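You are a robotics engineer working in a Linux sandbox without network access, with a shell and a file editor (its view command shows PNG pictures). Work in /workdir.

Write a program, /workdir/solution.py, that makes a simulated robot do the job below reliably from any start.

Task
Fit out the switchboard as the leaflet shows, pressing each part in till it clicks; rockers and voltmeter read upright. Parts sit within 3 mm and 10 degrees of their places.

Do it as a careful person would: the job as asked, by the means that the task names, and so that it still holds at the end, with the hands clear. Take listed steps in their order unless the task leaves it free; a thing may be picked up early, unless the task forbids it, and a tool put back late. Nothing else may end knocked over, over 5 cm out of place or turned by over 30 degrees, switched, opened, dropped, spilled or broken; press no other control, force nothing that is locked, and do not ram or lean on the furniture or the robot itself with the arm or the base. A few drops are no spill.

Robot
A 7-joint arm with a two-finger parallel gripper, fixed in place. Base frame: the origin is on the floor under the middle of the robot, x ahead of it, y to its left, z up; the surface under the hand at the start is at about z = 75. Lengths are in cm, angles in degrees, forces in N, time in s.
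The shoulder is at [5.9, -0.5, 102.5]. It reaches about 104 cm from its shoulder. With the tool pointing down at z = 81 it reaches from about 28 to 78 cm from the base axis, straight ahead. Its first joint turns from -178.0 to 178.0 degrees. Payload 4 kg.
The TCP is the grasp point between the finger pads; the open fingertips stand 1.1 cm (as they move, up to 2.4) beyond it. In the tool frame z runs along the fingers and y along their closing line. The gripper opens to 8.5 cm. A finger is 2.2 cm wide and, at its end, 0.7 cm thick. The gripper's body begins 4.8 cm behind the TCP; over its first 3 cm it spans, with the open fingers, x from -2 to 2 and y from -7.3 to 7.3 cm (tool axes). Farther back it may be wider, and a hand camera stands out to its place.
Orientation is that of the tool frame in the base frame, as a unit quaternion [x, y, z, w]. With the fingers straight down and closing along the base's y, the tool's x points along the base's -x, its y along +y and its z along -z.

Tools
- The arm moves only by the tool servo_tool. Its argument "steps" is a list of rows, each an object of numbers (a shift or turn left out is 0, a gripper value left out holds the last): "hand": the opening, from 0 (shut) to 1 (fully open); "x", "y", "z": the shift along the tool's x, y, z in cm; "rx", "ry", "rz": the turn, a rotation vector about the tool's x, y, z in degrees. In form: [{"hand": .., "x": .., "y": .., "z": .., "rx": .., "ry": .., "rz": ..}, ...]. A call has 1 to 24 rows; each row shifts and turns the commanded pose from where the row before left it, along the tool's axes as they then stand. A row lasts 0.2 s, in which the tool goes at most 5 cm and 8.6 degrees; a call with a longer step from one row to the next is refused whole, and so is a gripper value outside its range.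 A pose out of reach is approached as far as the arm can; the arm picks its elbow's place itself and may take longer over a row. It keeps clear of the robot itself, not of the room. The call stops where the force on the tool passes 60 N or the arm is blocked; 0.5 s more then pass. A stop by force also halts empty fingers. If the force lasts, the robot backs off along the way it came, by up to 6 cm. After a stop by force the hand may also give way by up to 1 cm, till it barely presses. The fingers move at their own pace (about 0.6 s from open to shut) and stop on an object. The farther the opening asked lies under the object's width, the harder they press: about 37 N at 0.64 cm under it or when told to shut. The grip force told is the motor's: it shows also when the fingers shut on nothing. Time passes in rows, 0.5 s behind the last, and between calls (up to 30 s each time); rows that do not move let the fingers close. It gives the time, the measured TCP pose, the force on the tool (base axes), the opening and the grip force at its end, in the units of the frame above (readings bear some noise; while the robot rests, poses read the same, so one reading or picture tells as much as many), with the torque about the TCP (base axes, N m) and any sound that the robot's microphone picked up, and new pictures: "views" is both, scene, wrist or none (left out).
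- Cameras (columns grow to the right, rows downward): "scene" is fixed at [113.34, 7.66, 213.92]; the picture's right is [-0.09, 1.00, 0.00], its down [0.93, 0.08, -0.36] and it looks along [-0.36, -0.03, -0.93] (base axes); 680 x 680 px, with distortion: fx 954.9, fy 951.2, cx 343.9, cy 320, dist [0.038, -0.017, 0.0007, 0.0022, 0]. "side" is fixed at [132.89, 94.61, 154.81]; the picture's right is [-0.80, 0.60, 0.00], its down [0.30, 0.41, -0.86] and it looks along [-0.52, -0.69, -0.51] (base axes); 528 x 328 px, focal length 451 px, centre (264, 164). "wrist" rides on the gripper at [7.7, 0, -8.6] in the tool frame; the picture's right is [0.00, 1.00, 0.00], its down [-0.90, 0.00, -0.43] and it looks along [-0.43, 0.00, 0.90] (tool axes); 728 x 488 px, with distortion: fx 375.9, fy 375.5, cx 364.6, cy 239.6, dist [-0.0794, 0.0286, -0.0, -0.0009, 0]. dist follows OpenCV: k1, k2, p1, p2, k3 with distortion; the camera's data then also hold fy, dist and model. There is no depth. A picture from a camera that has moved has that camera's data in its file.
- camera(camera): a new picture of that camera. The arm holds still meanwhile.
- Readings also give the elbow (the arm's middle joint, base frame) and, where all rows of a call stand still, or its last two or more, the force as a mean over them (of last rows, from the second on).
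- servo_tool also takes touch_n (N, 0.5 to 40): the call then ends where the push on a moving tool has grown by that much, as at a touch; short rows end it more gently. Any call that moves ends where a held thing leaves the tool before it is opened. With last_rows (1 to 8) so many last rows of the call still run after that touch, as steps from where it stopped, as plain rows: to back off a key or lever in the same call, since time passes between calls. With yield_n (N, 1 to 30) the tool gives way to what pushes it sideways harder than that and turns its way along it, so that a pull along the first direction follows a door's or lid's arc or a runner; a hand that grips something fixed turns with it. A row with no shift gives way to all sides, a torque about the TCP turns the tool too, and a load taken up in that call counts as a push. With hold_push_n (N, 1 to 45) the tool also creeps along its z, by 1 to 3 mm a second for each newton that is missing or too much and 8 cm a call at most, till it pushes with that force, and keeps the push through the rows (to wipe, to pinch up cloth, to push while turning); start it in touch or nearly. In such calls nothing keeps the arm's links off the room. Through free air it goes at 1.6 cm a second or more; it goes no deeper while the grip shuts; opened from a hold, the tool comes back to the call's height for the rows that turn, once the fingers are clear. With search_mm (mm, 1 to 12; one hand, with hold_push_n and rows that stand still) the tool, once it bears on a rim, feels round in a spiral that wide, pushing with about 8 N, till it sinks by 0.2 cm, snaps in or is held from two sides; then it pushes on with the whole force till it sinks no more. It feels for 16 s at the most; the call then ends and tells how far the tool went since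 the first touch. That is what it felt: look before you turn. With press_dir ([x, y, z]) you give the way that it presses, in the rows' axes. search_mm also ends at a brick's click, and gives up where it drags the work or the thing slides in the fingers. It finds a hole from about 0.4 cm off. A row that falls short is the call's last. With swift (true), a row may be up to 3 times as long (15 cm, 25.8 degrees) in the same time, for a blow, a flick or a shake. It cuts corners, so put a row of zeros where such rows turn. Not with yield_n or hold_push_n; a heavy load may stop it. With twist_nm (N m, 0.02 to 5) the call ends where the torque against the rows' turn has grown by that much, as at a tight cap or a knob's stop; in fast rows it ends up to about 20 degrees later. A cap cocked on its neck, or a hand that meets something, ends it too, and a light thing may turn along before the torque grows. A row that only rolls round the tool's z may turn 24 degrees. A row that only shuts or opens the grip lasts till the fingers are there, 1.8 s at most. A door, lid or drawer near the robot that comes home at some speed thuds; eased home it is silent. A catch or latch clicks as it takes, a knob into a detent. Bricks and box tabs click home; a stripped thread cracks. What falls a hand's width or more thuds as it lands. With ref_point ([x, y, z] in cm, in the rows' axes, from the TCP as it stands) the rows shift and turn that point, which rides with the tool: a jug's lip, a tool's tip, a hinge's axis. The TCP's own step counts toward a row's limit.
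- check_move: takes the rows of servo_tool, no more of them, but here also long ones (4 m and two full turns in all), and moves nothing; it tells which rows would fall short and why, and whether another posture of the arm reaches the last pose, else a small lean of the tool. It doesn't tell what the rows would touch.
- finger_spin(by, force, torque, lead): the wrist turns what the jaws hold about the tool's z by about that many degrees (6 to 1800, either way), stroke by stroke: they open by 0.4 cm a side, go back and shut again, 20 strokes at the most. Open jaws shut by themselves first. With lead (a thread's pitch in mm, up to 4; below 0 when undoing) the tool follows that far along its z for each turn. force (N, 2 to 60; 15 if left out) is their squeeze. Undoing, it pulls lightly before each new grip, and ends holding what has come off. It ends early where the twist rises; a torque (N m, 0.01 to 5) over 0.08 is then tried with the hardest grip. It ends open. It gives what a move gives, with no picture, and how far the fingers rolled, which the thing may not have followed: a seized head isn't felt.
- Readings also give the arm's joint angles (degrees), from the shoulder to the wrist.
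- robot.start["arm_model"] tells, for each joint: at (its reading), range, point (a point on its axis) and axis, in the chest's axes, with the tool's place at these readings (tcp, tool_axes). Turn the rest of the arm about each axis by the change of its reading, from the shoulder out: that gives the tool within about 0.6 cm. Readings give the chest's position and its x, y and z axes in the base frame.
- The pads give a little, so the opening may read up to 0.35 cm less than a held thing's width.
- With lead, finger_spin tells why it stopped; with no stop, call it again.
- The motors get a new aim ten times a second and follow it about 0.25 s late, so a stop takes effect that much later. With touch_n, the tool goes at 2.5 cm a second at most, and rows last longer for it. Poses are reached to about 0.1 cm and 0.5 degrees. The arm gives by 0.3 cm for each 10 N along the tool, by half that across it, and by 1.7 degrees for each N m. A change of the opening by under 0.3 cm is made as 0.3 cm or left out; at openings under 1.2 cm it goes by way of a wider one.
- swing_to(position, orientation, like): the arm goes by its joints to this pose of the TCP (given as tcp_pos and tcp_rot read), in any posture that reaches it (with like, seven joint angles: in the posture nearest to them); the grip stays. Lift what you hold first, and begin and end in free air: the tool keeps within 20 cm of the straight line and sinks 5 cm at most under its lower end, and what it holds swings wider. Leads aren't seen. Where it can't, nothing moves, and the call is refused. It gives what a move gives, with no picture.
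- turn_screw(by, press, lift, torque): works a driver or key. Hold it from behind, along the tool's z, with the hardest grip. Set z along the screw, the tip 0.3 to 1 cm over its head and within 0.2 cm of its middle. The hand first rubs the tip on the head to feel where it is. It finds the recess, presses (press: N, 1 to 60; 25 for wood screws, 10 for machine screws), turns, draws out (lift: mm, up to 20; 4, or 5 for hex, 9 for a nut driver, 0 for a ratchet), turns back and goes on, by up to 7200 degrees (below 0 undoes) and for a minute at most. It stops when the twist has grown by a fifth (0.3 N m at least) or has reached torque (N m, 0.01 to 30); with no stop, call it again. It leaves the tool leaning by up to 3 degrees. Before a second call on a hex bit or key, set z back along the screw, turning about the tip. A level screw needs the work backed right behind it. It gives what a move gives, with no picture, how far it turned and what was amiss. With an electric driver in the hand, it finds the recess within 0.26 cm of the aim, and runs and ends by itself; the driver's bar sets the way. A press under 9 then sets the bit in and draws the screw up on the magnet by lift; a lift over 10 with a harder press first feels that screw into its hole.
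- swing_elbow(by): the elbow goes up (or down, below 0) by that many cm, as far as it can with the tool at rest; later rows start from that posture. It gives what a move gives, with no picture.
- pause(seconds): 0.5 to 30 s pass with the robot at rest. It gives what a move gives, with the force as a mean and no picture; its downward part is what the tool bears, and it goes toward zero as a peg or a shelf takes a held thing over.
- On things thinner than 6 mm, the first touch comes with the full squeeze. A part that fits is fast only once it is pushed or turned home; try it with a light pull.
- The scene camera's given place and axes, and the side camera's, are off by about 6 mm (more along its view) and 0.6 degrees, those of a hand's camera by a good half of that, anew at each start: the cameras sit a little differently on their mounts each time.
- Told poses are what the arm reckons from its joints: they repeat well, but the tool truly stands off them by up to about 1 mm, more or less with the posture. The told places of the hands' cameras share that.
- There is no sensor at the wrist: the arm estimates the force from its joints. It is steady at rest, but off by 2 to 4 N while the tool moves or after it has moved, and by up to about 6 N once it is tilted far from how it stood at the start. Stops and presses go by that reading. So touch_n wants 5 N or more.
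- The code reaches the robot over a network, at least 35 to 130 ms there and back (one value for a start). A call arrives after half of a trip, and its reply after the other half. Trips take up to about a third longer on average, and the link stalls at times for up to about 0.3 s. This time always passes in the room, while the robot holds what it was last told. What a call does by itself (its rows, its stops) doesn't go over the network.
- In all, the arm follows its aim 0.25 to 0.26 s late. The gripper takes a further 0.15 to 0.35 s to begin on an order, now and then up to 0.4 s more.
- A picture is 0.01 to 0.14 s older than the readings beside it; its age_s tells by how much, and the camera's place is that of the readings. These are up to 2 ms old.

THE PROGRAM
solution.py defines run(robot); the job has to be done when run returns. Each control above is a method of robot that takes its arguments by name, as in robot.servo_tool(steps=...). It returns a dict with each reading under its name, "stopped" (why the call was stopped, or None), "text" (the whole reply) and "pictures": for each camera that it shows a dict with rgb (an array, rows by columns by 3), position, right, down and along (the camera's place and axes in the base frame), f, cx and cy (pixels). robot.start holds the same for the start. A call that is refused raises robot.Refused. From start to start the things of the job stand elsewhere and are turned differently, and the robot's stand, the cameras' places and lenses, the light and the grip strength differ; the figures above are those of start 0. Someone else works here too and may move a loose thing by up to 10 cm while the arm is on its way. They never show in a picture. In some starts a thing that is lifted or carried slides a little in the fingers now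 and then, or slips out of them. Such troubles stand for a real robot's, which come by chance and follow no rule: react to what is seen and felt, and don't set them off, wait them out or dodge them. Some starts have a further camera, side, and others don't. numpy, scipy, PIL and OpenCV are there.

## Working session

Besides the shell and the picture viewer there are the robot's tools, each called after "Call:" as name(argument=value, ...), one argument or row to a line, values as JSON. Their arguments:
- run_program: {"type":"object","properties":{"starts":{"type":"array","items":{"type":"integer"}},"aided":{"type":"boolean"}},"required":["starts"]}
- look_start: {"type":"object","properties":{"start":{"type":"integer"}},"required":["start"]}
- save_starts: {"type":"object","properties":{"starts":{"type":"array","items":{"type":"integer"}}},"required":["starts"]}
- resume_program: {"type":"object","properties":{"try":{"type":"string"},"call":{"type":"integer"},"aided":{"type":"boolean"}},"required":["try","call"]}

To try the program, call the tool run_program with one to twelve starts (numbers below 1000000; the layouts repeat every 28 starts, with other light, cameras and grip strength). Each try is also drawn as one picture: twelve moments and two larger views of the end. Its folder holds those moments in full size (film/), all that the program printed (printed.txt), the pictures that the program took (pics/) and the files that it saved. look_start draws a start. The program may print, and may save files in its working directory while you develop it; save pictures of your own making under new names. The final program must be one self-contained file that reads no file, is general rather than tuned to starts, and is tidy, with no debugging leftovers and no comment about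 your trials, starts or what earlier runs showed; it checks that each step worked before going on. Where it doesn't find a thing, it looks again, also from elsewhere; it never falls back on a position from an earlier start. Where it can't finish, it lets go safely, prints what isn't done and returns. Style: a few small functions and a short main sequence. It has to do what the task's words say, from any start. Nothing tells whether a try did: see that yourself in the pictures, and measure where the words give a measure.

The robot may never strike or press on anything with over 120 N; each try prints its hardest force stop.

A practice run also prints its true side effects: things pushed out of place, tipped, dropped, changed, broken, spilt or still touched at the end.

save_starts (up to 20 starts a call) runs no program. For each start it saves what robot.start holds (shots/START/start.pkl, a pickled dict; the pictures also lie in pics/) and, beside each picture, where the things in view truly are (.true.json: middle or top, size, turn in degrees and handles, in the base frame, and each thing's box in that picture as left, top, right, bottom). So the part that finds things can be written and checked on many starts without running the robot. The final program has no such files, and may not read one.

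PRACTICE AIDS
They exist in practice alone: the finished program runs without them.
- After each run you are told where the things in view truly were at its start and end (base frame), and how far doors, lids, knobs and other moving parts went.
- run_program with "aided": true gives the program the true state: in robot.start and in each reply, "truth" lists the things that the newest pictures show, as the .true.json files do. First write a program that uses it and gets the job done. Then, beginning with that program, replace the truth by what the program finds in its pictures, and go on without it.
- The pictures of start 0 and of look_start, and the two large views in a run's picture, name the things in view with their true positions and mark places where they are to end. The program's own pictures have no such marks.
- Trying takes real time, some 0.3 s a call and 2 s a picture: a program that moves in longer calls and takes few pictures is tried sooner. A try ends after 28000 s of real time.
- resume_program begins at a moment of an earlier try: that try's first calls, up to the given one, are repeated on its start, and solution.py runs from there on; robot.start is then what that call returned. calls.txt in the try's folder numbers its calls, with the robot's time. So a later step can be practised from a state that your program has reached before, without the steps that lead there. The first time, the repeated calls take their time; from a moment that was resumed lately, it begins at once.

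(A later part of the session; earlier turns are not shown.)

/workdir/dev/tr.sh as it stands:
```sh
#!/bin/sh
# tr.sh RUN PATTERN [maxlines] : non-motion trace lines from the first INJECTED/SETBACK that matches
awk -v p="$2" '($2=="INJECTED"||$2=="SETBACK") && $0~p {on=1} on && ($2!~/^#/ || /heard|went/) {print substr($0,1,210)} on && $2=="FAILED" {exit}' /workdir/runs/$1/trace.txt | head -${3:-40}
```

```bash
cd /workdir; awk '$1>855 && $1<1000' runs/023_start95/trace.txt | cut -c1-220 | grep -vE "servo_tool n=(12|14|1[0-9]) " | head -70; dev/tr.sh 023_start86 "green rocker" 14
```

```text
 855.4    #513 servo_tool n=3  p=[56.85 16.46 83.69] F=[-1.2 -0.2 -0.6] gap=0.72 el=134 j3=-1 j7=-19 
 856.6    #514 servo_tool n=3  p=[62.79  8.01 86.27] F=[-0.7  0.   0.4] gap=1.86 el=132 j3=-2 j7=-9 
 857.8    #515 servo_tool n=3  p=[62.78  8.06 86.32] F=[ 0.  -0.2  0.5] gap=1.86 el=132 j3=-1 j7=-9 
 857.8 INJECTED orange breaker
 859.1    #516 servo_tool n=1  p=[62.78  8.05 86.32] F=[ 0.1 -0.2  0.6] gap=0.0 el=132 j3=-1 j7=-9 
 859.1 SETBACK orange breaker <run_path>.Setback: it slipped out
 860.3    #517 servo_tool n=1  p=[62.78  8.05 86.32] F=[ 0.1 -0.3  0.6] gap=2.2 el=132 j3=-1 j7=-9 
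 861.1    #518 servo_tool n=1  p=[62.78  8.05 86.32] F=[ 0.1 -0.2  0.6] gap=2.2 el=132 j3=-1 j7=-9 
 862.5    #519 servo_tool n=1  p=[62.78  8.05 86.32] F=[ 0.1 -0.2  0.7] gap=8.47 el=132 j3=-1 j7=-9 
 867.0    #521 swing_elbow n=0 {'by': 30} p=[64.94  5.6  85.17] F=[ 0.6 -0.8 -1.3] gap=8.47 el=133 j3=-18 j7=76 
 868.7    #523 servo_tool n=5  p=[55.63 10.37 85.08] F=[ 1.8  0.7 -0.6] gap=8.47 el=136 j3=-22 j7=82 
 868.7 update 122 orange breaker size 22 cpu 1.4 seen [-0.16  0.01  0.05] tilt 90/90 yaw -175/-122
 871.7    #525 servo_tool n=4  p=[59.93 12.81 84.72] F=[ 0.8 -0.9  1. ] gap=8.47 el=134 j3=-20 j7=78 
 873.5    #527 servo_tool n=5  p=[69.3   8.27 84.71] F=[ 0.7 -0.1 -0.1] gap=8.47 el=130 j3=-16 j7=74 
 873.5 update 123 orange breaker size 22 cpu 1.8 seen [-0.15  0.03  0.05] tilt 90/90 yaw -101/-122
 873.5 PLAN 124 orange breaker mat Y w2.0+1.5 tilt 30>60 readable False tip [-0.37  0.    0.85] pick [67.45 13.91 78.73] place [68.59 -8.5  81.07] cpu 1.7
 878.8    #529 servo_tool n=1  p=[69.29  8.26 84.8 ] F=[1.5 0.  0.3] gap=3.61 el=130 j3=-16 j7=73 
 884.5 hover 125 sup 0.55 [-0.15  0.03  0.05] tilt 90/90 yaw -101/-122
 884.5 refit 126 [-0.09  0.06  0.05] tilt 90/90 yaw -4/-122
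 886.5    #533 servo_tool n=6 {'touch_n': 7} p=[67.57 13.95 78.73] F=[0.4 2.2 0.6] gap=3.57 el=121 j3=13 j7=-58 
 887.7    #534 servo_tool n=1  p=[67.56 13.96 78.82] F=[1.  2.2 0. ] gap=2.01 el=121 j3=13 j7=-58 
 889.0    #535 servo_tool n=3  p=[67.53 13.96 81.81] F=[ 0.   0.6 -0.1] gap=2.01 el=122 j3=13 j7=-59 
 894.4    #537 swing_elbow n=0 {'by': 30} p=[65.95 -7.54 85.85] F=[-1.3 -3.  -0.1] gap=2.01 el=120 j3=11 j7=-112 
 895.9    #538 servo_tool n=4  p=[68.69 -8.42 84.16] F=[-0.5 -0.6  0.1] gap=2.01 el=117 j3=17 j7=-122 
 895.9 carried 127 sup 0.46 case 0.74 [-0.14  0.1   0.  ] tilt 0/1 yaw -91/-91
 897.9    #540 servo_tool n=6 {'touch_n': 7} p=[68.6  -8.56 81.38] F=[-1.3 -1.   0.5] gap=2.01 el=115 j3=17 j7=-123 
 899.5    #541 servo_tool n=5 {'hold_push_n': 9} p=[68.66 -8.54 81.2 ] F=[-2.9  0.2  8.5] gap=2.01 el=114 j3=17 j7=-123 
 901.1    #542 servo_tool n=5 {'hold_push_n': 3} p=[68.65 -8.56 81.22] F=[-1.8 -1.   4.1] gap=2.01 el=114 j3=17 j7=-123 
 902.4    #543 servo_tool n=1  p=[68.66 -8.55 81.12] F=[-1.4 -0.8  2.1] gap=2.77 el=114 j3=17 j7=-123 
 903.5    #544 servo_tool n=3  p=[68.59 -8.58 84.15] F=[-0.8 -2.6  0. ] gap=2.81 el=116 j3=18 j7=-121 
 905.1    #545 servo_tool n=1  p=[68.59 -8.6  84.13] F=[-0.9 -2.7 -0.1] gap=8.51 el=116 j3=18 j7=-121 
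 914.4    #548 swing_elbow n=0 {'by': 30} p=[ 60.87 -10.65  87.67] F=[-0.8 -1.1 -1.2] gap=8.51 el=136 j3=-14 j7=81 
 916.2    #550 servo_tool n=5  p=[ 67.59 -18.66  87.64] F=[-0.5 -0.8  1.6] gap=8.51 el=131 j3=-9 j7=76 
 916.2 update 128 orange breaker size 22 cpu 0.9 NOT SEEN [-0.14  0.12 -0.19] tilt 0/0 yaw -91/-91
 922.0    #554 servo_tool n=6  p=[62.6  -3.44 98.34] F=[-1.1 -1.7  0.6] gap=8.51 el=141 j3=14 j7=8 
 922.0 update 129 orange breaker size 44 cpu 0.2 NOT SEEN ?
 922.0 update 130 orange breaker size 44 cpu 1.4 NOT SEEN ?
 933.2    #560 servo_tool n=5  p=[47.84 27.99 98.37] F=[ 0.7 -0.7  0.8] gap=8.51 el=143 j3=-1 j7=-0 
 933.2 update 131 orange breaker size 44 cpu 1.4 seen [-11.83  36.52  -0.92] tilt 9/0 yaw 91/-91
 937.2    #562 servo_tool n=9  p=[50.52 21.06 86.91] F=[0.4 1.3 0.3] gap=8.51 el=137 j3=-32 j7=73 
 939.0    #564 servo_tool n=5  p=[60.58 18.66 86.93] F=[ 0.8  0.7 -0.4] gap=8.51 el=133 j3=-27 j7=69 
 939.0 update 132 orange breaker size 22 cpu 1.0 NOT SEEN [-11.83  36.52  -0.92] tilt 9/0 yaw 91/-91
 942.6    #566 servo_tool n=9  p=[48.36 20.3  98.41] F=[ 0.7 -0.5  0.3] gap=8.51 el=144 j3=-2 j7=-0 
 944.3    #568 servo_tool n=5  p=[52.12  8.38 98.43] F=[-0.9 -0.6  1.1] gap=8.51 el=144 j3=4 j7=1 
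 944.3 update 133 orange breaker size 44 cpu 1.3 seen [-11.85  27.74  -0.92] tilt 10/0 yaw 90/-91
 950.5    #572 servo_tool n=5  p=[59.57  9.42 86.91] F=[ 0.   1.4 -0.3] gap=8.51 el=136 j3=-18 j7=80 
 950.5 update 134 orange breaker size 22 cpu 0.8 NOT SEEN [-11.85  27.74  -0.92] tilt 10/0 yaw 90/-91
 956.0    #576 servo_tool n=5  p=[49.85 14.41 98.34] F=[-1.4 -0.1  0. ] gap=8.51 el=144 j3=5 j7=2 
 956.0 update 135 orange breaker size 44 cpu 1.1 NOT SEEN ?
 956.0 update 136 orange breaker size 44 cpu 2.0 seen [-0.22  0.29  0.97] tilt 20/0 yaw -106/-91
 961.8    #578 servo_tool n=9  p=[ 60.84 -10.56  88.84] F=[ 0.  -0.1  0.9] gap=8.51 el=136 j3=-20 j7=75 
 963.5    #580 servo_tool n=5  p=[ 67.5  -18.49  88.8 ] F=[ 0.9 -0.2  0.4] gap=8.51 el=131 j3=-16 j7=71 
 963.5 update 137 orange breaker size 22 cpu 1.3 NOT SEEN [-0.22  0.29  0.97] tilt 20/0 yaw -106/-91
 969.6    #584 servo_tool n=6  p=[73.36 -3.09 98.3 ] F=[-0.6 -1.1  1.5] gap=8.51 el=136 j3=8 j7=4 
 969.6 update 138 orange breaker size 44 cpu 0.2 NOT SEEN ?
 969.6 update 139 orange breaker size 44 cpu 1.1 NOT SEEN ?
 973.0    #586 servo_tool n=7  p=[ 63.9  -21.62  98.39] F=[-0.4 -1.3  0.5] gap=8.51 el=139 j3=12 j7=8 
 975.0    #588 servo_tool n=6  p=[ 58.21 -33.03  98.43] F=[-0.8 -1.9 -1.5] gap=8.51 el=139 j3=14 j7=10 
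 975.0 update 140 orange breaker size 44 cpu 0.2 NOT SEEN ?
 975.0 update 141 orange breaker size 44 cpu 0.6 seen [-0.05 -0.3   1.04] tilt 24/0 yaw -58/-91
 981.0    #592 servo_tool n=5  p=[ 60.9  -11.05  88.9 ] F=[ 0.4 -1.3 -0.1] gap=8.51 el=136 j3=-20 j7=76 
 981.0 update 142 orange breaker size 22 cpu 0.7 NOT SEEN [-0.05 -0.3   1.04] tilt 24/0 yaw -58/-91
 981.0 SETBACK orange breaker <run_path>.Setback: it was not found
 982.6    #594 servo_tool n=1  p=[ 60.91 -11.07  88.89] F=[ 0.4 -1.3 -0.1] gap=8.51 el=136 j3=-20 j7=76 
 983.4    #595 servo_tool n=1  p=[ 60.91 -11.07  88.89] F=[ 0.4 -1.3  0. ] gap=8.51 el=136 j3=-20 j7=76 
 992.7    #600 servo_tool n=5  p=[48.34 20.24 98.37] F=[-0.3 -1.7  0.7] gap=8.51 el=144 j3=-23 j7=-9 
 992.7 update 143 orange breaker size 44 cpu 0.9 NOT SEEN ?
 992.7 update 144 orange breaker size 44 cpu 2.5 NOT SEEN ?
 997.6    #602 servo_tool n=4  p=[53.36 16.66 98.39] F=[-1.1 -1.9 -0.3] gap=8.51 el=143 j3=-19 j7=-9 
 999.4    #604 servo_tool n=5  p=[47.81 27.97 98.4 ] F=[1.3 0.4 1.1] gap=8.51 el=143 j3=-26 j7=-14 
 158.2 INJECTED green rocker
 160.0 SETBACK green rocker <run_path>.Setback: it slipped out
 173.4 update 21 green rocker size 22 cpu 1.1 NOT SEEN [ 3.63 -0.11  1.08] tilt 59/82 yaw 7/83
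 179.0 update 22 green rocker size 44 cpu 1.2 NOT SEEN ?
 179.0 update 23 green rocker size 44 cpu 1.1 NOT SEEN ?
 190.8 update 24 green rocker size 44 cpu 1.3 NOT SEEN ?
 190.8 update 25 green rocker size 44 cpu 1.2 NOT SEEN ?
 197.2 update 26 green rocker size 44 cpu 1.2 NOT SEEN ?
 197.2 update 27 green rocker size 44 cpu 1.1 NOT SEEN ?
 203.4 update 28 green rocker size 44 cpu 0.1 NOT SEEN ?
 203.4 update 29 green rocker size 44 cpu 0.1 NOT SEEN ?
 207.5 update 30 green rocker size 44 cpu 1.2 NOT SEEN ?
 207.5 update 31 green rocker size 44 cpu 1.1 NOT SEEN ?
 217.8 update 32 green rocker size 44 cpu 1.0 NOT SEEN ?
```

```bash
cd /workdir; python3 dev/t16.py /tmp/m.png 023_start94:96 023_start95:128 023_start88:92 023_start90:126 023_start90:132 023_start86:21 023_start86:22 023_start94:110 023_start95:137; cat src/c_see.py
```

```text
023_start94:96 orange breaker ([64.8, -16.5, 79.4], 0) on_case True
   new 0.50 sup 0.40 tilt 90 [-5.81 13.02 -0.05] [ 1. -0. -0.]
   new 0.39 sup 0.25 tilt 0 [-0.1   0.25  1.26] [ 0. -0.  1.]
   old 0.35 sup 0.32 tilt 0 [-0.07 -0.05 -0.19] [0. 0. 1.]
   new 0.35 sup 0.32 tilt 0 [-0.07 -0.03 -0.19] [0. 0. 1.]
023_start95:128 orange breaker ([68.7, -11.1, 79.4], 0) on_case True
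   new 0.60 sup 0.46 tilt 0 [-5.64 12.23  1.26] [-0. -0.  1.]
   new 0.37 sup 0.23 tilt 0 [-0.2   0.31  1.26] [ 0. -0.  1.]
   new 0.34 sup 0.30 tilt 10 [ 0.61 -0.14 -0.01] [-0.14  0.09  0.99]
   old 0.28 sup 0.24 tilt 0 [-0.14  0.06 -0.19] [0. 0. 1.]
023_start88:92 orange breaker ([67.4, -6.9, 79.4], 0) on_case True
   new 0.48 sup 0.34 tilt 0 [-5.58 11.93  1.26] [-0. -0.  1.]
   new 0.43 sup 0.41 tilt 52 [-6.02 11.37  1.06] [ 0.62 -0.48  0.62]
   new 0.40 sup 0.36 tilt 7 [ 0.66 -0.2   0.06] [-0.12 -0.02  0.99]
   new 0.38 sup 0.24 tilt 0 [-0.    0.19  1.26] [0. 0. 1.]
023_start90:126 orange breaker ([67.8, -0.7, 79.4], 0) on_case True
   new 0.43 sup 0.29 tilt 0 [-0.03  0.05 -0.19] [-0. -0.  1.]
   new 0.37 sup 0.23 tilt 0 [ 0.28 -0.28  1.26] [-0.  0.  1.]
   old 0.35 sup 0.29 tilt 0 [-0.05 -0.   -0.19] [0. 0. 1.]
   new 0.34 sup 0.29 tilt 0 [-0.05 -0.   -0.19] [0. 0. 1.]
023_start90:132 orange breaker ([68.0, -0.7, 79.6], 19) on_case True
   new 0.53 sup 0.39 tilt 0 [ 0.39  0.23 -0.39] [-0.  0.  1.]
   new 0.39 sup 0.29 tilt 90 [-0.23  0.34  0.4 ] [-0.  1. -0.]
   new 0.12 sup 0.09 tilt 0 [-0.28  0.19 -0.39] [0. 0. 1.]
   old 0.06 sup 0.04 tilt 0 [-0.3  -0.08 -0.39] [-0. -0.  1.]
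023_start86:21 green rocker ([17.8, -55.2, 76.2], 82) on_case False
   new 0.84 sup 0.73 tilt 82 [-0.09  0.01  0.07] [ 0.99 -0.    0.14]
   new 0.84 sup 0.73 tilt 82 [-0.09  0.01  0.07] [ 0.99 -0.    0.14]
   new 0.83 sup 0.73 tilt 82 [-0.1   0.01  0.07] [0.99 0.   0.14]
   new 0.83 sup 0.73 tilt 82 [-0.09  0.01  0.07] [0.99 0.   0.14]
023_start86:22 green rocker ([17.8, -55.2, 76.2], 82) on_case False
   new 0.89 sup 0.78 tilt 82 [-0.04  0.02  0.07] [ 0.99 -0.    0.14]
   new 0.89 sup 0.78 tilt 82 [-0.04  0.02  0.07] [ 0.99 -0.    0.14]
   new 0.88 sup 0.78 tilt 82 [-0.04  0.01  0.07] [ 0.99 -0.    0.14]
   new 0.88 sup 0.78 tilt 82 [-0.04  0.02  0.07] [ 0.99 -0.    0.14]
023_start94:110 orange breaker ([64.8, -16.5, 79.4], 0) on_case True
   new 0.58 sup 0.44 tilt 0 [-5.78 11.98  1.26] [-0. -0.  1.]
   new 0.47 sup 0.43 tilt 27 [-7.42 11.55  1.26] [0.39 0.23 0.89]
   new 0.41 sup 0.27 tilt 0 [-0.09  0.23  1.26] [0. 0. 1.]
   old 0.40 sup 0.37 tilt 21 [0.27 0.32 0.36] [ 0.29 -0.21  0.93]
023_start95:137 orange breaker ([68.7, -11.1, 79.4], 0) on_case True
   new 0.58 sup 0.44 tilt 0 [-5.68 12.29  1.26] [-0. -0.  1.]
   new 0.45 sup 0.35 tilt 90 [-5.67 13.31 -0.05] [ 1. -0. -0.]
   old 0.37 sup 0.23 tilt 0 [-0.19  0.31  1.26] [ 0. -0.  1.]
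   new 0.35 sup 0.21 tilt 0 [-0.15  0.4   1.26] [0. 0. 1.]
# ---------------------------------------------------------------- pictures

MAT = np.array([0.46, 0.574, 0.614])    # the mat's colour in a balanced picture


def ramp(value, level, width):
    return np.clip((value - level) / width + 0.5, 0, 1)


def mat_colour(rgb):
    """The mat is the coolest large area in any picture of the bench, whatever the camera's colour cast."""
    pixels = cv2.resize(rgb, None, fx=0.2, fy=0.2, interpolation=cv2.INTER_AREA).reshape(-1, 3) + 0.1
    r, g, b = pixels.T
    warmth = np.where((r > 35) & (abs(b - g) < 0.25 * g), r / b, 9)
    return np.median(pixels[warmth < 1.1 * np.percentile(warmth, 2)], axis=0)


def colour_left(warmth):
    """The share of the bare wood's or mat's colour that each pixel has."""
    wood = warmth[(warmth > 0.36) & (warmth < 0.6)]
    return warmth / np.where(warmth > 0, np.median(wood) if wood.size > 2000 else 0.45, -0.25)


def paint_map(rgb, glare, paint):
    """How much each pixel of a balanced picture looks like this paint, from 0 to 1."""
    r, g, b = cv2.split(rgb)
    top, low = np.maximum(np.maximum(r, g), b), np.minimum(np.minimum(r, g), b)
    scale = top + 0.02
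    saturation, warmth = (top - low) / scale, (r - b) / scale
    rules = {
        "green": lambda: ramp((g - np.maximum(r, b)) / scale, 0.1, 0.1),
        "blue": lambda: ramp((b - g) / scale, 0.16, 0.1),
        "red": lambda: ramp((r - g - abs(g - b)) / scale, 0.2, 0.16),
        "yellow": lambda: ramp((g - b) / scale, 0.42, 0.1) * ramp(g / scale, 0.68, 0.06),
        "orange": lambda: ramp(colour_left(warmth), 1.28, 0.5) * ramp((g - b) / (abs(r - b) + 0.02), 0.33, 0.1) * ramp(-g / scale, -0.8, 0.06),
        "black": lambda: ramp(-top - (top - low), -0.37, 0.12) * ramp(-saturation, -0.42, 0.14) * ramp(warmth, -0.13, 0.1),
        "white": lambda: ramp(-abs(warmth - 0.06), -0.17, 0.08) * ramp(-saturation, -0.25, 0.08) * ramp(top, 0.42, 0.1),
        "mat": lambda: ramp(-abs(warmth + 0.25), -0.07, 0.05) * ramp(-abs((b - g) / scale - 0.06), -0.07, 0.04),
        "wood": lambda: ramp(-abs(warmth - 0.39), -0.19, 0.06) * ramp(g / scale, 0.66, 0.04) * ramp(top, 0.42, 0.1),
        "clear": lambda: np.maximum(ramp(-abs(colour_left(warmth) - 0.6), -0.24, 0.16) * ramp(top, 0.32, 0.1), glare),
        "smoke": lambda: -2.5 * np.log(scale) - 2 * colour_left(warmth),
        "dark": lambda: -2.5 * np.log(scale),
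        "light": lambda: 2.5 * np.log(r + 0.02),
    }
    return rules["white" if paint == "metal" else paint]().astype(np.float32)


class View:
    """A colour-balanced picture with its camera."""

    def __init__(self, picture, mount=np.eye(4)):
        axes = np.column_stack([picture["right"], picture["down"], picture["along"]])
        self.told = pose(picture["position"], Rotation.from_matrix(axes).as_matrix())
        self.camera = self.told @ mount
        self.K = np.array([[picture["f"], 0, picture["cx"]], [0, picture.get("fy", picture["f"]), picture["cy"]], [0, 0, 1]])
        self.distortion = np.array(picture.get("dist", [0] * 5), float)
        rgb = cv2.GaussianBlur(np.asarray(picture["rgb"], np.float32), (0, 0), 0.7)
        self.rgb = (rgb * MAT / mat_colour(rgb)).astype(np.float32)
        self.glare = ramp(rgb.min(2), 235, 20)
        self.free = np.ones(rgb.shape[:2], np.float32)    # 0 where the hand hides the view
        self.maps = {}

    @property
    def eye(self):
        return self.camera[:3, 3]

    def paint(self, paint):
        if paint not in self.maps:
            self.maps[paint] = paint_map(self.rgb, self.glare, paint)
        return self.maps[paint]

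    def project(self, points):
        local = (np.asarray(points, float) - self.eye) @ self.camera[:3, :3]
        depth = np.maximum(local[..., 2], 0.1)
        x, y = np.clip(local[..., 0] / depth, -2.5, 2.5), np.clip(local[..., 1] / depth, -2.5, 2.5)
        k1, k2, p1, p2, k3 = self.distortion
        r2 = x * x + y * y
        gain = 1 + r2 * (k1 + r2 * (k2 + r2 * k3))
        u = x * gain + 2 * p1 * x * y + p2 * (r2 + 2 * x * x)
        v = y * gain + 2 * p2 * x * y + p1 * (r2 + 2 * y * y)
        return np.stack([self.K[0, 0] * u + self.K[0, 2], self.K[1, 1] * v + self.K[1, 2]], -1)

    def point_at(self, pixel, height):
        """Where the pixel's ray meets a level plane."""
        x, y = cv2.undistortPoints(np.array([[pixel]], float), self.K, self.distortion).ravel()
        ray = self.camera[:3, :3] @ [x, y, 1]
        return self.eye + ray * (height - self.eye[2]) / min(ray[2], -0.05)

    def cover(self, image, corners, value, margin=0):
        """Fill the part of `image` that a convex body covers."""
        hull = cv2.convexHull(self.project(corners).round().astype(np.int32))
        cv2.fillConvexPoly(image, hull, value)
        if margin:
            cv2.polylines(image, [hull], True, value, 2 * margin)

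    def shown(self, paint, points):
        """How much of the paint shows at these points in space."""
        return sample(self.paint(paint) * self.free, self.project(points))


def grid(frame, width, length, step):
    """Points on the x-y plane of a frame: rows along its y, columns along its x."""
    x, y = np.meshgrid(*[np.arange(step / 2 - side / 2, side / 2, step) for side in (width, length)])
    return apply(frame, np.stack([x, y, 0 * x], -1))


def sample(image, pixels):
    pixels = np.asarray(pixels, np.float32)
    values = cv2.remap(image, pixels if pixels.ndim == 3 else pixels[None], None, cv2.INTER_LINEAR)
    return values if pixels.ndim == 3 else values[0]


# ---------------------------------------------------------------- fitting shapes to pictures

ANY_WAY = np.eye(6)
UPRIGHT = ANY_WAY[:, [0, 1, 2, 5]]
ON_TABLE = ANY_WAY[:, [0, 1, 5]]


def back_to_front(pieces, eye_height):
    """The pieces of a shape are convex and stacked along its z."""
    return sorted(pieces, key=lambda p: -max(p[1][:, 2].min() - eye_height, eye_height - p[1][:, 2].max()))


def within(polygon, points):
    sides, offsets = np.roll(polygon, -1, 0) - polygon, points[:, None] - polygon
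    return (sides[:, 0] * offsets[..., 1] - sides[:, 1] * offsets[..., 0] >= 0).all(1)


def outline(view, pieces, T):
    """For each piece: its paint, points where its outline shows, their pixels and outward normals."""
    def flat(points):
        return (points[:, :2] - view.eye[:2]) / np.maximum(view.eye[2] - points[:, 2:], 0.5)

    eye_height, layers = apply(inv(T), view.eye)[2], []
    for paint, corners in back_to_front(pieces, eye_height):
        if np.ptp(corners[:, 2]) > 0 or eye_height > corners[0, 2]:
            if paint == "metal" and T[2, 2] < -0.7:    # of upturned chrome, only the flat back shows
                corners = corners[corners[:, 2] == corners[:, 2].min()]
            corners = apply(T, corners)
            layers.append((paint, corners[cv2.convexHull(flat(corners).astype(np.float32), returnPoints=False).ravel()]))
    for index, (paint, ring) in enumerate(layers):
        if paint is None or (paint == "metal" and T[2, 2] > 0.7):    # upright chrome mirrors the table
            continue
        sides = np.roll(ring, -1, 0) - ring
        lengths = norm(sides, axis=1) + 1e-9
        ends = np.cumsum(lengths)
        steps = np.arange(0.1, ends[-1], 0.2)
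        side = np.searchsorted(ends, steps)
        along = sides[side] / lengths[side, None]
        points = ring[side] + along * (steps - ends[side] + lengths[side])[:, None]
        tangent = flat(points + 0.01 * along) - flat(points)
        beyond = flat(points) + 0.004 * tangent[:, ::-1] * [1, -1] / (norm(tangent, axis=1, keepdims=True) + 1e-12)
        shows = np.ones(len(points), bool)
        for other, (other_paint, other_ring) in enumerate(layers):
            if other > index or (other < index and other_paint == paint):
                shows &= ~within(flat(other_ring), beyond)
        pixels = view.project(points)
        tangent = view.project(points + 0.01 * along) - pixels
        normals = tangent[:, ::-1] * [-1, 1] / (norm(tangent, axis=1, keepdims=True) + 1e-12)
        shows &= np.minimum(sample(view.free, pixels + 3 * normals), sample(view.free, pixels - 3 * normals)) > 0.9
        if shows.any():
            yield paint, points[shows], pixels[shows], normals[shows]


def nearest_edges(view, paint, pixels, normals, reach):
    """How far along each normal the paint ends in the picture (NaN where it does not)."""
    steps = np.arange(-reach - 2.5, reach + 2.6, 0.5)
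    line = pixels[:, None] + steps[:, None] * normals[:, None]
    colour, amount = sample(view.rgb, line), sample(view.paint(paint), line)
    slope = norm(colour[:, 6:-4] - colour[:, 4:-6], axis=2)
    drop = np.clip(amount[:, :-10] - amount[:, 10:], 0, 1) * (sample(view.free, line[:, 5:-5]) > 0.9)
    strength = slope * drop
    best = (strength * (1 - 0.5 * (steps[5:-5] / reach) ** 2)).argmax(1).clip(1, len(steps) - 12)
    rows = np.arange(len(best))
    before, peak, after = (strength[rows, best + k] for k in (-1, 0, 1))
    fraction = np.clip(0.5 * (before - after) / np.minimum(before - 2 * peak + after, -1e-9), -2, 2)
    found = (drop[rows, best] > 0.15) & (slope[rows, best] > 0.012)
    return np.where(found, steps[5:-5][best] + 0.5 * fraction, np.nan)


def edge_equations(view, pieces, T, reach):
    """Outline points, how their pixels move outward as they shift, and how far out their edges lie."""
    rows = [(np.zeros((0, 3)), np.zeros((0, 3)), np.zeros(0))]
    for paint, points, pixels, normals in outline(view, pieces, T):
        gains = np.stack([((view.project(points + 0.01 * e) - pixels) * normals).sum(1) / 0.01 for e in (X, Y, Z)], 1)
        rows.append((points, gains, nearest_edges(view, paint, pixels, normals, reach)))
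    return [np.concatenate(column) for column in zip(*rows)]


def twist_rows(points, gains, centre):
    return np.hstack([gains, np.cross(points - centre, gains)])


def robust_solve(A, b, scale, damping):
    A, b = A[np.isfinite(b)], b[np.isfinite(b)]
    x = np.zeros(A.shape[1])
    for spread in (3 * scale, 1.5 * scale, scale, scale):
        weighted = A.T / (1 + ((b - A @ x) / spread) ** 2) ** 2
        x = np.linalg.solve(weighted @ A + damping * np.eye(len(x)), weighted @ b)
    return x


def refine(views, pieces, T, freedom=ANY_WAY, reaches=(9, 7, 5, 4, 3, 2)):
    """Move the shape, within its freedom, till its outline lies on the pictures' edges."""
    for reach in reaches:
        points, gains, offsets = map(np.concatenate, zip(*[edge_equations(v, pieces, T, reach) for v in views]))
        A = twist_rows(points, gains, T[:3, 3]) @ freedom
        T = twisted(T, freedom @ robust_solve(A, offsets, reach / 3, 30.0 * reach))
    return T


def support(views, pieces, T, reach=3):
    """The share of the shape's outline that the pictures bear out."""
    offsets = np.concatenate([edge_equations(view, pieces, T, reach)[2] for view in views])
    return np.nansum(np.exp(-(2 * offsets / reach) ** 2)) / (len(offsets) + 5)
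```

View /tmp/m.png

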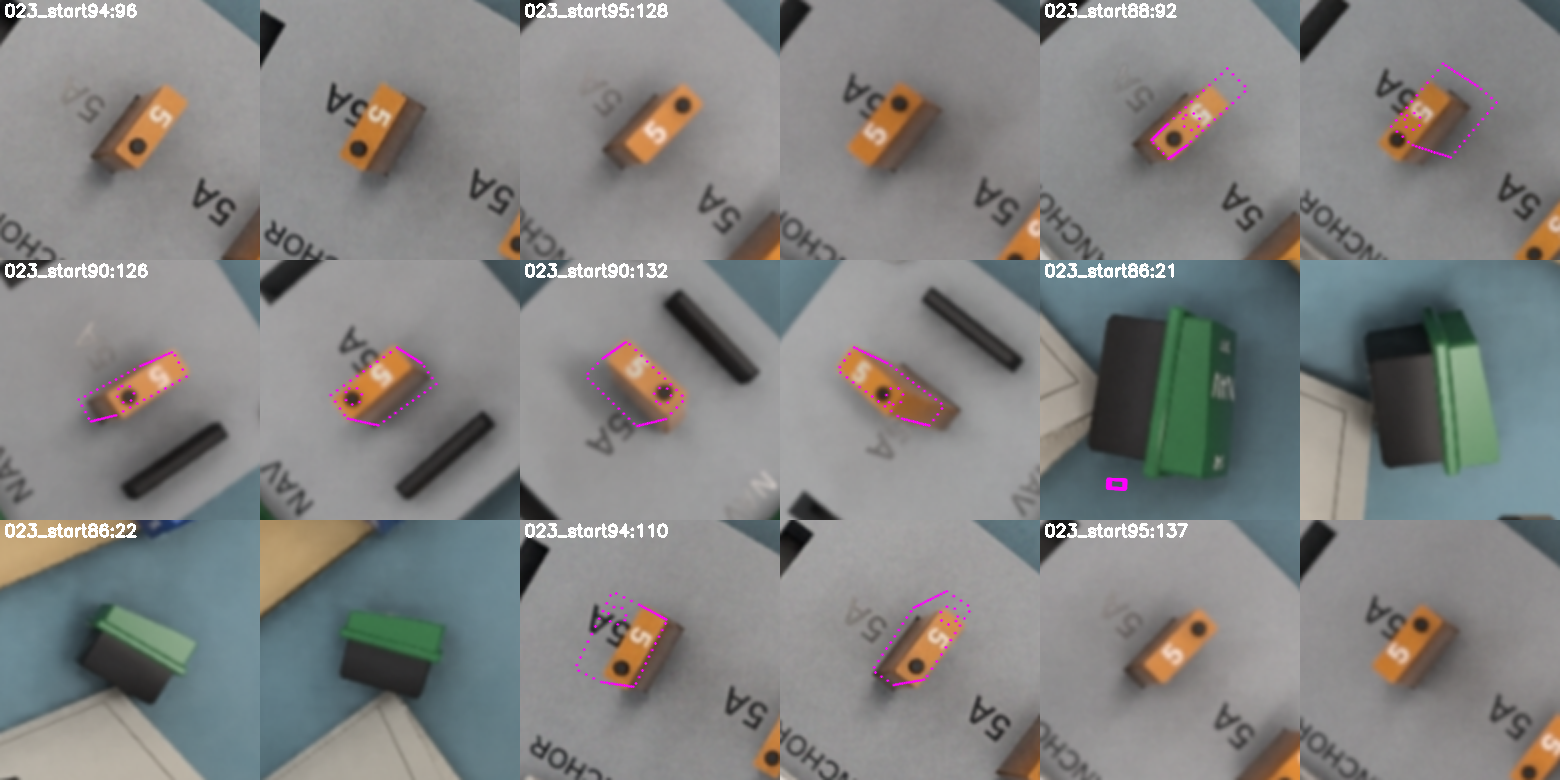

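```bash
cd /workdir; for r in 84 86 91; do echo == $r; awk '{l[NR]=$0} /PLAN/{p=$0} /refit/{f=$0} /grip is/{print substr(p,1,170); print "    " f; print "    " substr(l[NR-2],1,120); print "    " substr(l[NR-1],1,120)}' runs/023_start$r/trace.txt; done
```

```text
== 84
 747.3 PLAN 112 orange breaker ROUGH Z w3.6+1.5 tilt 0>0 readable False tip [-0.   -0.55  0.38] pick [60.95 25.68 78.56] place [64.08 25.48 78.56] cpu 3.4
     758.2 refit 114 [-0.13 -0.05  0.05] tilt 90/90 yaw 83/52
     760.3    #489 servo_tool n=7 {'touch_n': 7} p=[60.95 25.69 78.57] F=[ 0.1 -0.2  1.5] gap=5.2 el=127 j3=12 j7=-21 
     762.5    #490 servo_tool n=1  p=[61.02 25.77 78.96] F=[0.2 0.8 5.8] gap=0.0 el=127 j3=12 j7=-21 
 795.0 PLAN 120 orange breaker ROUGH Y w2.0+1.5 tilt 0>0 readable False tip [-0.   -0.    0.21] pick [62.73 26.88 78.68] place [63.5  25.5  78.68] cpu 3.3
     803.0 refit 122 [-0.05 -0.06  0.05] tilt 90/90 yaw 175/80
     804.9    #517 servo_tool n=6 {'touch_n': 7} p=[62.74 26.81 78.64] F=[0.7 0.2 1.7] gap=3.47 el=125 j3=-7 j7=45 
     806.2    #518 servo_tool n=1  p=[62.78 26.83 78.95] F=[0.1 0.1 4.5] gap=0.0 el=125 j3=-7 j7=45 
 904.7 PLAN 144 orange breaker ROUGH Y w2.0+1.5 tilt 0>0 readable False tip [0.   0.   0.21] pick [63.43 25.45 78.68] place [63.5  25.5  78.68] cpu 3.1
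     912.9 refit 146 [-0.06 -0.06  0.05] tilt 90/90 yaw -73/82
     915.0    #593 servo_tool n=6 {'touch_n': 7} p=[63.47 25.45 78.72] F=[0.7 0.6 1. ] gap=3.53 el=125 j3=-3 j7=50 
     916.5    #594 servo_tool n=1  p=[63.52 25.5  78.94] F=[-0.4  0.9  3.1] gap=0.0 el=125 j3=-3 j7=50 
 981.5 PLAN 158 orange breaker ROUGH Y w2.0+1.5 tilt 0>0 readable False tip [-0.    0.    0.21] pick [64.57 24.77 78.68] place [63.5  25.5  78.68] cpu 2.8
     988.9 refit 160 [-0.12 -0.04  0.05] tilt 90/90 yaw 84/65
     990.9    #642 servo_tool n=6 {'touch_n': 7} p=[64.6  24.71 78.68] F=[-0.4  0.   2.2] gap=3.56 el=124 j3=-18 j7=27 
     992.2    #643 servo_tool n=1  p=[64.62 24.81 78.95] F=[-0.9  0.9  4.2] gap=0.0 el=124 j3=-18 j7=26 
== 86
1003.6 PLAN 190 orange breaker ROUGH Y w2.0+1.5 tilt 0>0 readable False tip [ 0.   -0.    0.21] pick [ 71.55 -10.63  77.78] place [ 71.5  -10.5   77.78] cpu 4.3
    1015.1 refit 192 [-0.07 -0.05  0.05] tilt 90/90 yaw -62/-45
    1017.3    #656 servo_tool n=7 {'touch_n': 7} p=[ 71.59 -10.62  77.85] F=[-0.2 -0.4  2. ] gap=3.57 el=121 j3=22 j7=-26 
    1018.7    #657 servo_tool n=1  p=[ 71.61 -10.6   78.06] F=[0.2 0.2 4.4] gap=0.0 el=121 j3=22 j7=-26 
1150.7 PLAN 219 orange breaker ROUGH Y w2.0+1.5 tilt 0>0 readable False tip [0.   0.   0.21] pick [ 71.63 -10.49  77.78] place [ 71.5  -10.5   77.78] cpu 2.4
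    1157.8 refit 221 [-0.08  0.    0.05] tilt 90/90 yaw -61/-45
    1159.8    #749 servo_tool n=6 {'touch_n': 7} p=[ 71.59 -10.47  77.81] F=[-1.4  0.1  1.6] gap=3.57 el=121 j3=-3 j7=-37 
    1161.8    #750 servo_tool n=1  p=[ 71.64 -10.44  78.08] F=[-1.3 -0.1  2.3] gap=0.0 el=121 j3=-3 j7=-37 stopped in row 1:
1243.7 PLAN 237 red breaker ROUGH Y w3.2+1.5 tilt 15>15 readable False tip [-0.28  0.19  0.74] pick [ 56.31 -54.27  81.91] place [ 67.38 -38.47  78.81] cpu 1.9
    1254.2 refit 239 [-0.11 -0.05  0.05] tilt 90/90 yaw -134/-26
    1256.4    #813 servo_tool n=6 {'touch_n': 7} p=[ 56.28 -54.2   81.9 ] F=[-2.4  1.6  0.8] gap=4.64 el=117 j3=13 j7=-67 
    1258.2    #814 servo_tool n=1  p=[ 56.36 -54.27  82.29] F=[-1.5  1.4  4.6] gap=0.0 el=117 j3=13 j7=-67 
1266.4 PLAN 241 red breaker ROUGH Y w3.6+1.5 tilt 15>15 readable False tip [ 0.28 -0.35  0.68] pick [ 56.51 -54.56  81.88] place [ 67.42 -38.53  78.78] cpu 1.8
    1273.0 refit 243 [-0.11  0.03  0.05] tilt 90/90 yaw 19/97
    1275.1    #825 servo_tool n=6 {'touch_n': 7} p=[ 56.45 -54.48  81.86] F=[ 0.9 -1.6  1.1] gap=5.12 el=120 j3=9 j7=-49 
    1276.9    #826 servo_tool n=1  p=[ 56.56 -54.6   82.27] F=[-0.7 -0.2  4.9] gap=0.0 el=120 j3=10 j7=-49 
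1285.0 PLAN 245 red breaker ROUGH Y w3.2+1.5 tilt 15>15 readable False tip [ 0.28 -0.19  0.74] pick [ 56.64 -54.64  81.91] place [ 67.38 -38.47  78.81] cpu 2.1
    1293.2 refit 247 [-0.07 -0.02  0.05] tilt 90/90 yaw 15/7
    1295.3    #837 servo_tool n=7 {'touch_n': 7} p=[ 56.71 -54.66  81.91] F=[ 0.1 -0.9 -0.4] gap=4.64 el=117 j3=14 j7=-59 
    1297.0    #838 servo_tool n=1  p=[ 56.76 -54.69  82.28] F=[ 0.  -0.2  4.4] gap=0.0 el=117 j3=14 j7=-59 
1307.8 PLAN 249 red breaker ROUGH Y w2.6+1.5 tilt 15>15 readable False tip [ 0.28 -0.06  0.73] pick [ 56.25 -54.58  81.95] place [ 67.4  -38.42  78.85] cpu 2.5
    1319.1 refit 251 [-0.09  0.    0.05] tilt 90/90 yaw 158/114
    1321.0    #851 servo_tool n=6 {'touch_n': 7} p=[ 56.28 -54.55  81.9 ] F=[-0.7 -0.1  0.8] gap=4.16 el=118 j3=12 j7=-57 
    1322.8    #852 servo_tool n=1  p=[ 56.33 -54.51  82.29] F=[ 0.4 -0.9  0.4] gap=0.0 el=118 j3=12 j7=-57 stopped in row 1:
== 91
 846.6 PLAN 132 orange breaker seat Y w2.0+1.5 tilt 19>0 readable True tip [-0.   0.   0.6] pick [58.42 13.44 80.92] place [ 69.36 -12.33  82.03] cpu 0.2
     854.2 refit 134 [-9.6  14.03 -0.93] tilt 20/90 yaw -89/172
     856.4    #542 servo_tool n=7 {'touch_n': 7} p=[58.16 13.35 80.99] F=[-1.3  0.1  1. ] gap=3.55 el=132 j3=3 j7=-72 
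     857.8    #543 servo_tool n=1  p=[58.15 13.35 80.99] F=[-1.3  0.1  1. ] gap=0.0 el=132 j3=3 j7=-72 
 893.8 PLAN 140 orange breaker seat Y w2.0+1.5 tilt 18>8 readable True tip [0.04 0.   0.85] pick [57.01 23.05 81.17] place [ 69.35 -12.61  82.27] cpu 0.1
     901.3 refit 142 [-9.86 22.93 -1.06] tilt 20/90 yaw -89/172
     903.5    #573 servo_tool n=7 {'touch_n': 7} p=[56.92 23.08 81.13] F=[-0.4  0.   0.2] gap=3.55 el=134 j3=-16 j7=25 
     904.6    #574 servo_tool n=1  p=[56.92 23.06 81.13] F=[-0.5  0.1  0.1] gap=0.0 el=134 j3=-16 j7=25 
```

```bash
cd /workdir; awk '$1>1345 && $1<1462' runs/023_start86/trace.txt | cut -c1-250 | grep -vE "servo_tool n=(12|14|1[0-9]) " | head -70; cat src/e_body.py
```

```text
1345.5 carried 256 sup 0.58 case 0.00 [-0.06  0.01 -0.06] tilt 90/90 yaw -99/56
1347.7    #868 servo_tool n=7 {'touch_n': 7} p=[ 31.   -62.77  78.62] F=[-0.9  0.2  2. ] gap=1.99 el=120 j3=18 j7=-80 
1348.9    #869 servo_tool n=1  p=[ 31.01 -62.78  78.5 ] F=[-1.1  0.   1. ] gap=3.19 el=120 j3=18 j7=-80 
1350.0    #870 servo_tool n=2  p=[ 30.95 -62.84  81.53] F=[-0.3  0.1 -0.8] gap=3.19 el=122 j3=18 j7=-80 
1351.5    #871 servo_tool n=1  p=[ 30.97 -62.77  81.55] F=[-0.4 -0.1 -0.1] gap=8.53 el=122 j3=18 j7=-80 
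1353.5    #872 servo_tool n=7  p=[ 29.52 -55.05  84.7 ] F=[ 0.6 -0.5 -0.2] gap=8.53 el=132 j3=22 j7=-72 
1355.3    #874 servo_tool n=5  p=[ 38.77 -59.86  84.71] F=[ 0.1  0.  -0.6] gap=8.53 el=127 j3=19 j7=-67 
1355.3 update 257 red breaker size 22 cpu 0.8 seen [-0.06  0.06  0.05] tilt 90/90 yaw -144/30
1355.3 PLAN 258 red breaker mat Y w2.0+1.5 tilt 30>60 readable False tip [-0.37  0.    0.85] pick [ 29.83 -63.37  78.73] place [ 58.56 -37.65  79.42] cpu 0.1
1357.6    #876 servo_tool n=1  p=[ 38.78 -59.86  84.7 ] F=[ 0.1 -0.2 -0.5] gap=3.49 el=127 j3=19 j7=-68 
1360.6 hover 259 sup 0.78 [-0.06  0.06  0.05] tilt 90/90 yaw -144/30
1360.6 refit 260 [-0.06  0.06  0.05] tilt 90/90 yaw -68/30
1362.8    #879 servo_tool n=7 {'touch_n': 7} p=[ 29.83 -63.36  78.68] F=[-3.2 -0.2  0.6] gap=3.49 el=112 j3=-1 j7=-66 
1364.0    #880 servo_tool n=1  p=[ 29.83 -63.37  78.7 ] F=[-3.1 -0.5  1. ] gap=1.99 el=112 j3=-1 j7=-65 
1365.2    #881 servo_tool n=3  p=[ 29.85 -63.31  81.69] F=[-2.9  0.1  0.3] gap=1.99 el=113 j3=-1 j7=-67 
1373.4    #884 swing_elbow n=0 {'by': 30} p=[ 56.48 -40.6   84.45] F=[-5.   0.9  0.2] gap=1.99 el=116 j3=-3 j7=104 
1375.0    #885 servo_tool n=5  p=[ 58.6  -37.72  82.52] F=[-3.5 -0.2  0.3] gap=1.99 el=115 j3=-6 j7=124 
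1375.0 carried 261 sup 0.29 case 0.00 [ 0.03 -0.04  0.06] tilt 0/1 yaw 46/-135
1376.7    #887 servo_tool n=6 {'touch_n': 7} p=[ 58.61 -37.66  81.63] F=[-3.1  1.   1.9] gap=1.99 el=115 j3=-6 j7=125 stopped in row 5: the force on the tool changed by as much as was asked; the commanded pose now lies on the ro
1377.8    #888 servo_tool n=4 {'touch_n': 7} p=[ 58.61 -37.61  81.58] F=[-2.8  0.8  1.9] gap=1.99 el=115 j3=-6 j7=125 stopped in row 3: the force on the tool changed by as much as was asked; the commanded pose now lies on the ro
1379.4    #889 servo_tool n=5 {'hold_push_n': 9} p=[ 58.64 -37.63  81.48] F=[-1.7  2.6  9.3] gap=1.99 el=115 j3=-6 j7=125 
1391.8    #890 servo_tool n=5 {'hold_push_n': 10, 'search_mm': 4} p=[ 59.53 -36.96  81.06] F=[-7.4 -0.6  9.7] gap=1.99 el=112 j3=-8 j7=124 the tool went since the first touch: [0.88, 0.68, -0.42] 
1393.4    #891 servo_tool n=5 {'hold_push_n': 3} p=[ 59.67 -36.77  81.07] F=[-3.6 -0.3  1.7] gap=1.99 el=112 j3=-8 j7=123 
1393.4 SETBACK red breaker <run_path>.Setback: it could not be set down there
1394.8    #892 servo_tool n=4  p=[ 59.67 -36.69  86.05] F=[-3.7 -0.1  0.8] gap=1.99 el=116 j3=-8 j7=120 
1402.7    #895 servo_tool n=5  p=[ 29.83 -63.48  81.67] F=[-2.4 -0.4  1.3] gap=1.99 el=112 j3=24 j7=-63 
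1402.7 carried 262 sup 0.67 case 0.68 [-0.06 -0.05 -0.01] tilt 90/88 yaw 104/15
1404.9    #897 servo_tool n=7 {'touch_n': 7} p=[ 29.87 -63.34  78.77] F=[-2.3 -0.4  2.9] gap=1.99 el=111 j3=27 j7=-61 
1406.3    #898 servo_tool n=1  p=[ 29.84 -63.35  78.63] F=[-3.   0.1  0.7] gap=3.19 el=111 j3=27 j7=-60 
1407.4    #899 servo_tool n=2  p=[ 29.82 -63.36  81.61] F=[-0.7 -0.2  0.1] gap=3.19 el=113 j3=26 j7=-62 
1409.0    #900 servo_tool n=1  p=[ 29.82 -63.36  81.66] F=[-0.6 -0.8  0.1] gap=8.53 el=113 j3=26 j7=-62 
1413.2    #902 servo_tool n=3  p=[ 24.66 -59.09  84.79] F=[-1.2 -0.9 -1. ] gap=8.53 el=134 j3=22 j7=29 
1414.9    #904 servo_tool n=5  p=[ 33.95 -55.19  84.71] F=[-0.6 -0.3 -0.3] gap=8.53 el=135 j3=20 j7=28 
1414.9 update 263 red breaker size 22 cpu 0.7 seen [-0.17 -0.    0.05] tilt 90/90 yaw 53/30
1414.9 PLAN 264 red breaker mat Y w2.0+1.5 tilt 30>60 readable False tip [0.37 0.   0.85] pick [ 29.81 -63.31  78.73] place [ 58.56 -37.65  79.42] cpu 0.1
1417.3    #906 servo_tool n=1  p=[ 33.95 -55.2   84.73] F=[-0.6 -0.4 -0.4] gap=3.53 el=135 j3=19 j7=28 
1421.7    #908 servo_tool n=4  p=[ 29.85 -63.37  81.68] F=[-2.9 -0.9  1. ] gap=3.53 el=113 j3=26 j7=-62 
1421.7 hover 265 sup 0.80 [-0.17 -0.    0.05] tilt 90/90 yaw 53/30
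1421.7 refit 266 [-0.18  0.    0.05] tilt 90/90 yaw 135/30
1423.7    #910 servo_tool n=6 {'touch_n': 7} p=[ 29.77 -63.3   78.7 ] F=[-3.  -0.1  0.7] gap=3.53 el=112 j3=26 j7=-60 
1425.0    #911 servo_tool n=1  p=[ 29.78 -63.31  78.71] F=[-3.   0.2  1.2] gap=1.99 el=112 j3=26 j7=-60 
1426.0    #912 servo_tool n=2  p=[ 29.82 -63.28  81.79] F=[-1.6 -0.4  0.3] gap=1.99 el=113 j3=26 j7=-62 
1433.7    #915 servo_tool n=5  p=[ 58.66 -37.88  82.36] F=[-2.7 -0.1  0.6] gap=1.99 el=115 j3=-8 j7=124 
1433.7 carried 267 sup 0.35 case 0.00 [-0.01 -0.    0.1 ] tilt 0/1 yaw -134/-135
1435.4    #917 servo_tool n=6 {'touch_n': 7} p=[ 58.61 -37.64  81.6 ] F=[-2.3  0.4  2.1] gap=1.99 el=115 j3=-8 j7=125 stopped in row 5: the force on the tool changed by as much as was asked; the commanded pose now lies on the ro
1436.5    #918 servo_tool n=4 {'touch_n': 7} p=[ 58.57 -37.56  81.56] F=[-2.6  0.5  2. ] gap=1.99 el=115 j3=-8 j7=124 stopped in row 3: the force on the tool changed by as much as was asked; the commanded pose now lies on the ro
1438.1    #919 servo_tool n=5 {'hold_push_n': 9} p=[ 58.65 -37.6   81.49] F=[-2.7  2.9  7.6] gap=1.99 el=115 j3=-8 j7=124 
1446.3    #920 servo_tool n=5 {'hold_push_n': 10, 'search_mm': 4} p=[ 59.34 -37.06  81.12] F=[-3.   2.   9.2] gap=1.99 el=112 j3=-9 j7=123 the tool went since the first touch: [0.71, 0.54, -0.38] 
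1447.9    #921 servo_tool n=5 {'hold_push_n': 3} p=[ 59.3  -37.12  81.15] F=[-1.3  0.4  2.1] gap=1.99 el=112 j3=-9 j7=123 
1447.9 SETBACK red breaker <run_path>.Setback: it could not be set down there
1449.3    #922 servo_tool n=4  p=[ 59.3  -37.11  85.88] F=[-3.2  0.9  0.2] gap=1.99 el=115 j3=-10 j7=120 
1457.0    #925 servo_tool n=5  p=[ 29.8  -63.32  81.81] F=[-1.7  0.5  0.7] gap=1.99 el=113 j3=23 j7=-63 
1457.0 carried 268 sup 0.65 case 0.71 [-0.19 -0.   -0.07] tilt 90/90 yaw 11/-35
1459.1    #927 servo_tool n=7 {'touch_n': 7} p=[ 29.8  -63.33  78.7 ] F=[-3.1 -0.8  1.4] gap=1.99 el=112 j3=26 j7=-61 
1460.3    #928 servo_tool n=1  p=[ 29.8  -63.32  78.66] F=[-2.8 -0.7  0.3] gap=3.19 el=112 j3=26 j7=-61 
1461.3    #929 servo_tool n=2  p=[ 29.8  -63.29  81.69] F=[-2.  -1.5  0.8] gap=3.19 el=113 j3=26 j7=-62 
1461.3 FAILED red breaker


# ---------------------------------------------------------------- the robot's body

SHOULDER = np.array([6.0, 0.0, 102.5])
UPPER_ARM, FOREARM, HAND, LONGEST = 42.08, 31.43, 30.95, 72.3
HAND_CAMERA = pose([7.7, 0, -8.6], turn(Y, -25.5))    # in the tool frame, looking along its z
FLIP = np.diag([-1.0, -1, 1])
LIMB_SKIN = disc(11, 0, 8, 16, 24, 32)[::4]


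def azimuth(point):
    return heading(point - SHOULDER)


def stretch(T):
    """The distance from shoulder to wrist."""
    return norm(T[..., :3, 3] - HAND * T[..., :3, 2] - SHOULDER, axis=-1)


def joint_angles(tools):
    """The joint angles, elbow up, for a stack of the tool's poses."""
    wrist, length = tools[:, :3, 3] - HAND * tools[:, :3, 2] - SHOULDER, stretch(tools)
    elbow = np.arccos(np.clip((length ** 2 - UPPER_ARM ** 2 - FOREARM ** 2) / (2 * UPPER_ARM * FOREARM), -1, 1))
    lift = np.arccos(wrist[:, 2] / length) - np.arctan2(FOREARM * np.sin(elbow), UPPER_ARM + FOREARM * np.cos(elbow))
    bearing = np.arctan2(wrist[:, 1], wrist[:, 0])
    forearm = Rotation.from_euler("ZY", np.c_[bearing, lift + elbow]).as_matrix()
    M = forearm.transpose(0, 2, 1) @ tools[:, :3, :3] @ FLIP
    return np.degrees(np.c_[bearing, lift, 0 * lift, elbow, -np.arctan2(M[:, 1, 2], M[:, 0, 2]),
                            np.arccos(np.clip(M[:, 2, 2], -1, 1)), -np.arctan2(M[:, 2, 1], -M[:, 2, 0])])


def within_reach(tools, slack=0):
    wrist_free = (abs(joint_angles(tools)[:, 4:] - [0, 65, 0]) < np.array([130, 46, 164]) + slack).all(1)
    return wrist_free & (24 < stretch(tools)) & (stretch(tools) < LONGEST)


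def joints(tool, slack=0):
    """The joint angles for a pose of the tool; None if it is beyond the arm."""
    return joint_angles(tool[None])[0] if within_reach(tool[None], slack)[0] else None


def limbs(q):
    """The frames of the upper arm and the forearm, each with its z along the limb."""
    upper = pose(SHOULDER, turn(Z, q[0]) @ turn(Y, q[1]))
    return upper, upper @ pose(UPPER_ARM * Z, turn(Y, q[3]))


def tool_pose(q):
    return limbs(q)[1] @ pose(FOREARM * Z, turn(Z, -q[4]) @ turn(Y, q[5]) @ turn(Z, -q[6]) @ FLIP) @ pose(HAND * Z)


def pointing_down(yaw, tilt):
    """The tool's axes with its camera toward `yaw` and raised by `tilt`."""
    return turn(Z, yaw) @ turn(Y, -tilt) @ np.diag([1.0, -1, -1])


def fingertip(gap):
    """How far the fingers end beyond the TCP."""
    return math.sqrt(5.75 ** 2 - (gap / 2 - 0.57) ** 2) - 3.3


def finger_links(gap):
    """Each link of the two fingers: its half width along the tool's x, and its outline in y and z."""
    y, z = gap / 2, fingertip(gap)
    crank = math.radians(39 - 5.4 * gap)
    knuckle = (3.76 + 3.17 * math.cos(crank), -8.35 + 3.17 * math.sin(crank))
    links = [(1.1, [(y, z), (y + 0.7, z), (y + 0.7, z - 3.75), (y, z - 3.75)]),
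             (0.7, [(y + 0.7, z - 0.6), (y + 1.2, z - 1), (y + 1.5, z - 3.2), (y + 0.7, z - 3.2)]),
             (1.35, [(y + 0.7, z - 3), (y + 1.6, z - 3.1), (y + 3.1, z - 4.8), (y + 3, z - 5.6), (y + 0.2, z - 5), (y + 0.2, z - 3.8)]),
             (1.95, [(y + 0.2, z - 4), (y + 1.3, z - 4), (2, -8), (0.7, -7.6)]),
             (0.9, [(y + 3.15, z - 5), knuckle, (3, -9), (y + 1.5, z - 5)])]
    return [(half, np.array(line) * [side, 1]) for half, line in links for side in (-1, 1)]


@lru_cache(maxsize=None)
def hand_points(gap):
    """Points on the fingers, palm, wrist and camera, in the tool frame."""
    points = [disc(7.6, -7.8, -10, -12, -14)[::3], disc(9.6, -16, -20, -25, -30, -36)[::3],
              apply(HAND_CAMERA, face((-2.4, -2.4, -3), (2.4, 2.4, 0))[::6])]
    for half, line in finger_links(gap):
        spacing = 0.45 if line[:, 1].max() > -1.5 else 1.4
        for a, b in zip(line, np.roll(line, -1, 0)):
            edge = np.linspace(a, b, math.ceil(norm(b - a) / spacing), endpoint=False)
            points += [np.c_[np.full(len(edge), x), edge] for x in (-half, 0, half)]
    return np.vstack(points)


def arm_points(q):
    upper, fore = limbs(q)
    return np.vstack([apply(upper, LIMB_SKIN + 8 * Z), apply(fore, LIMB_SKIN)])
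```

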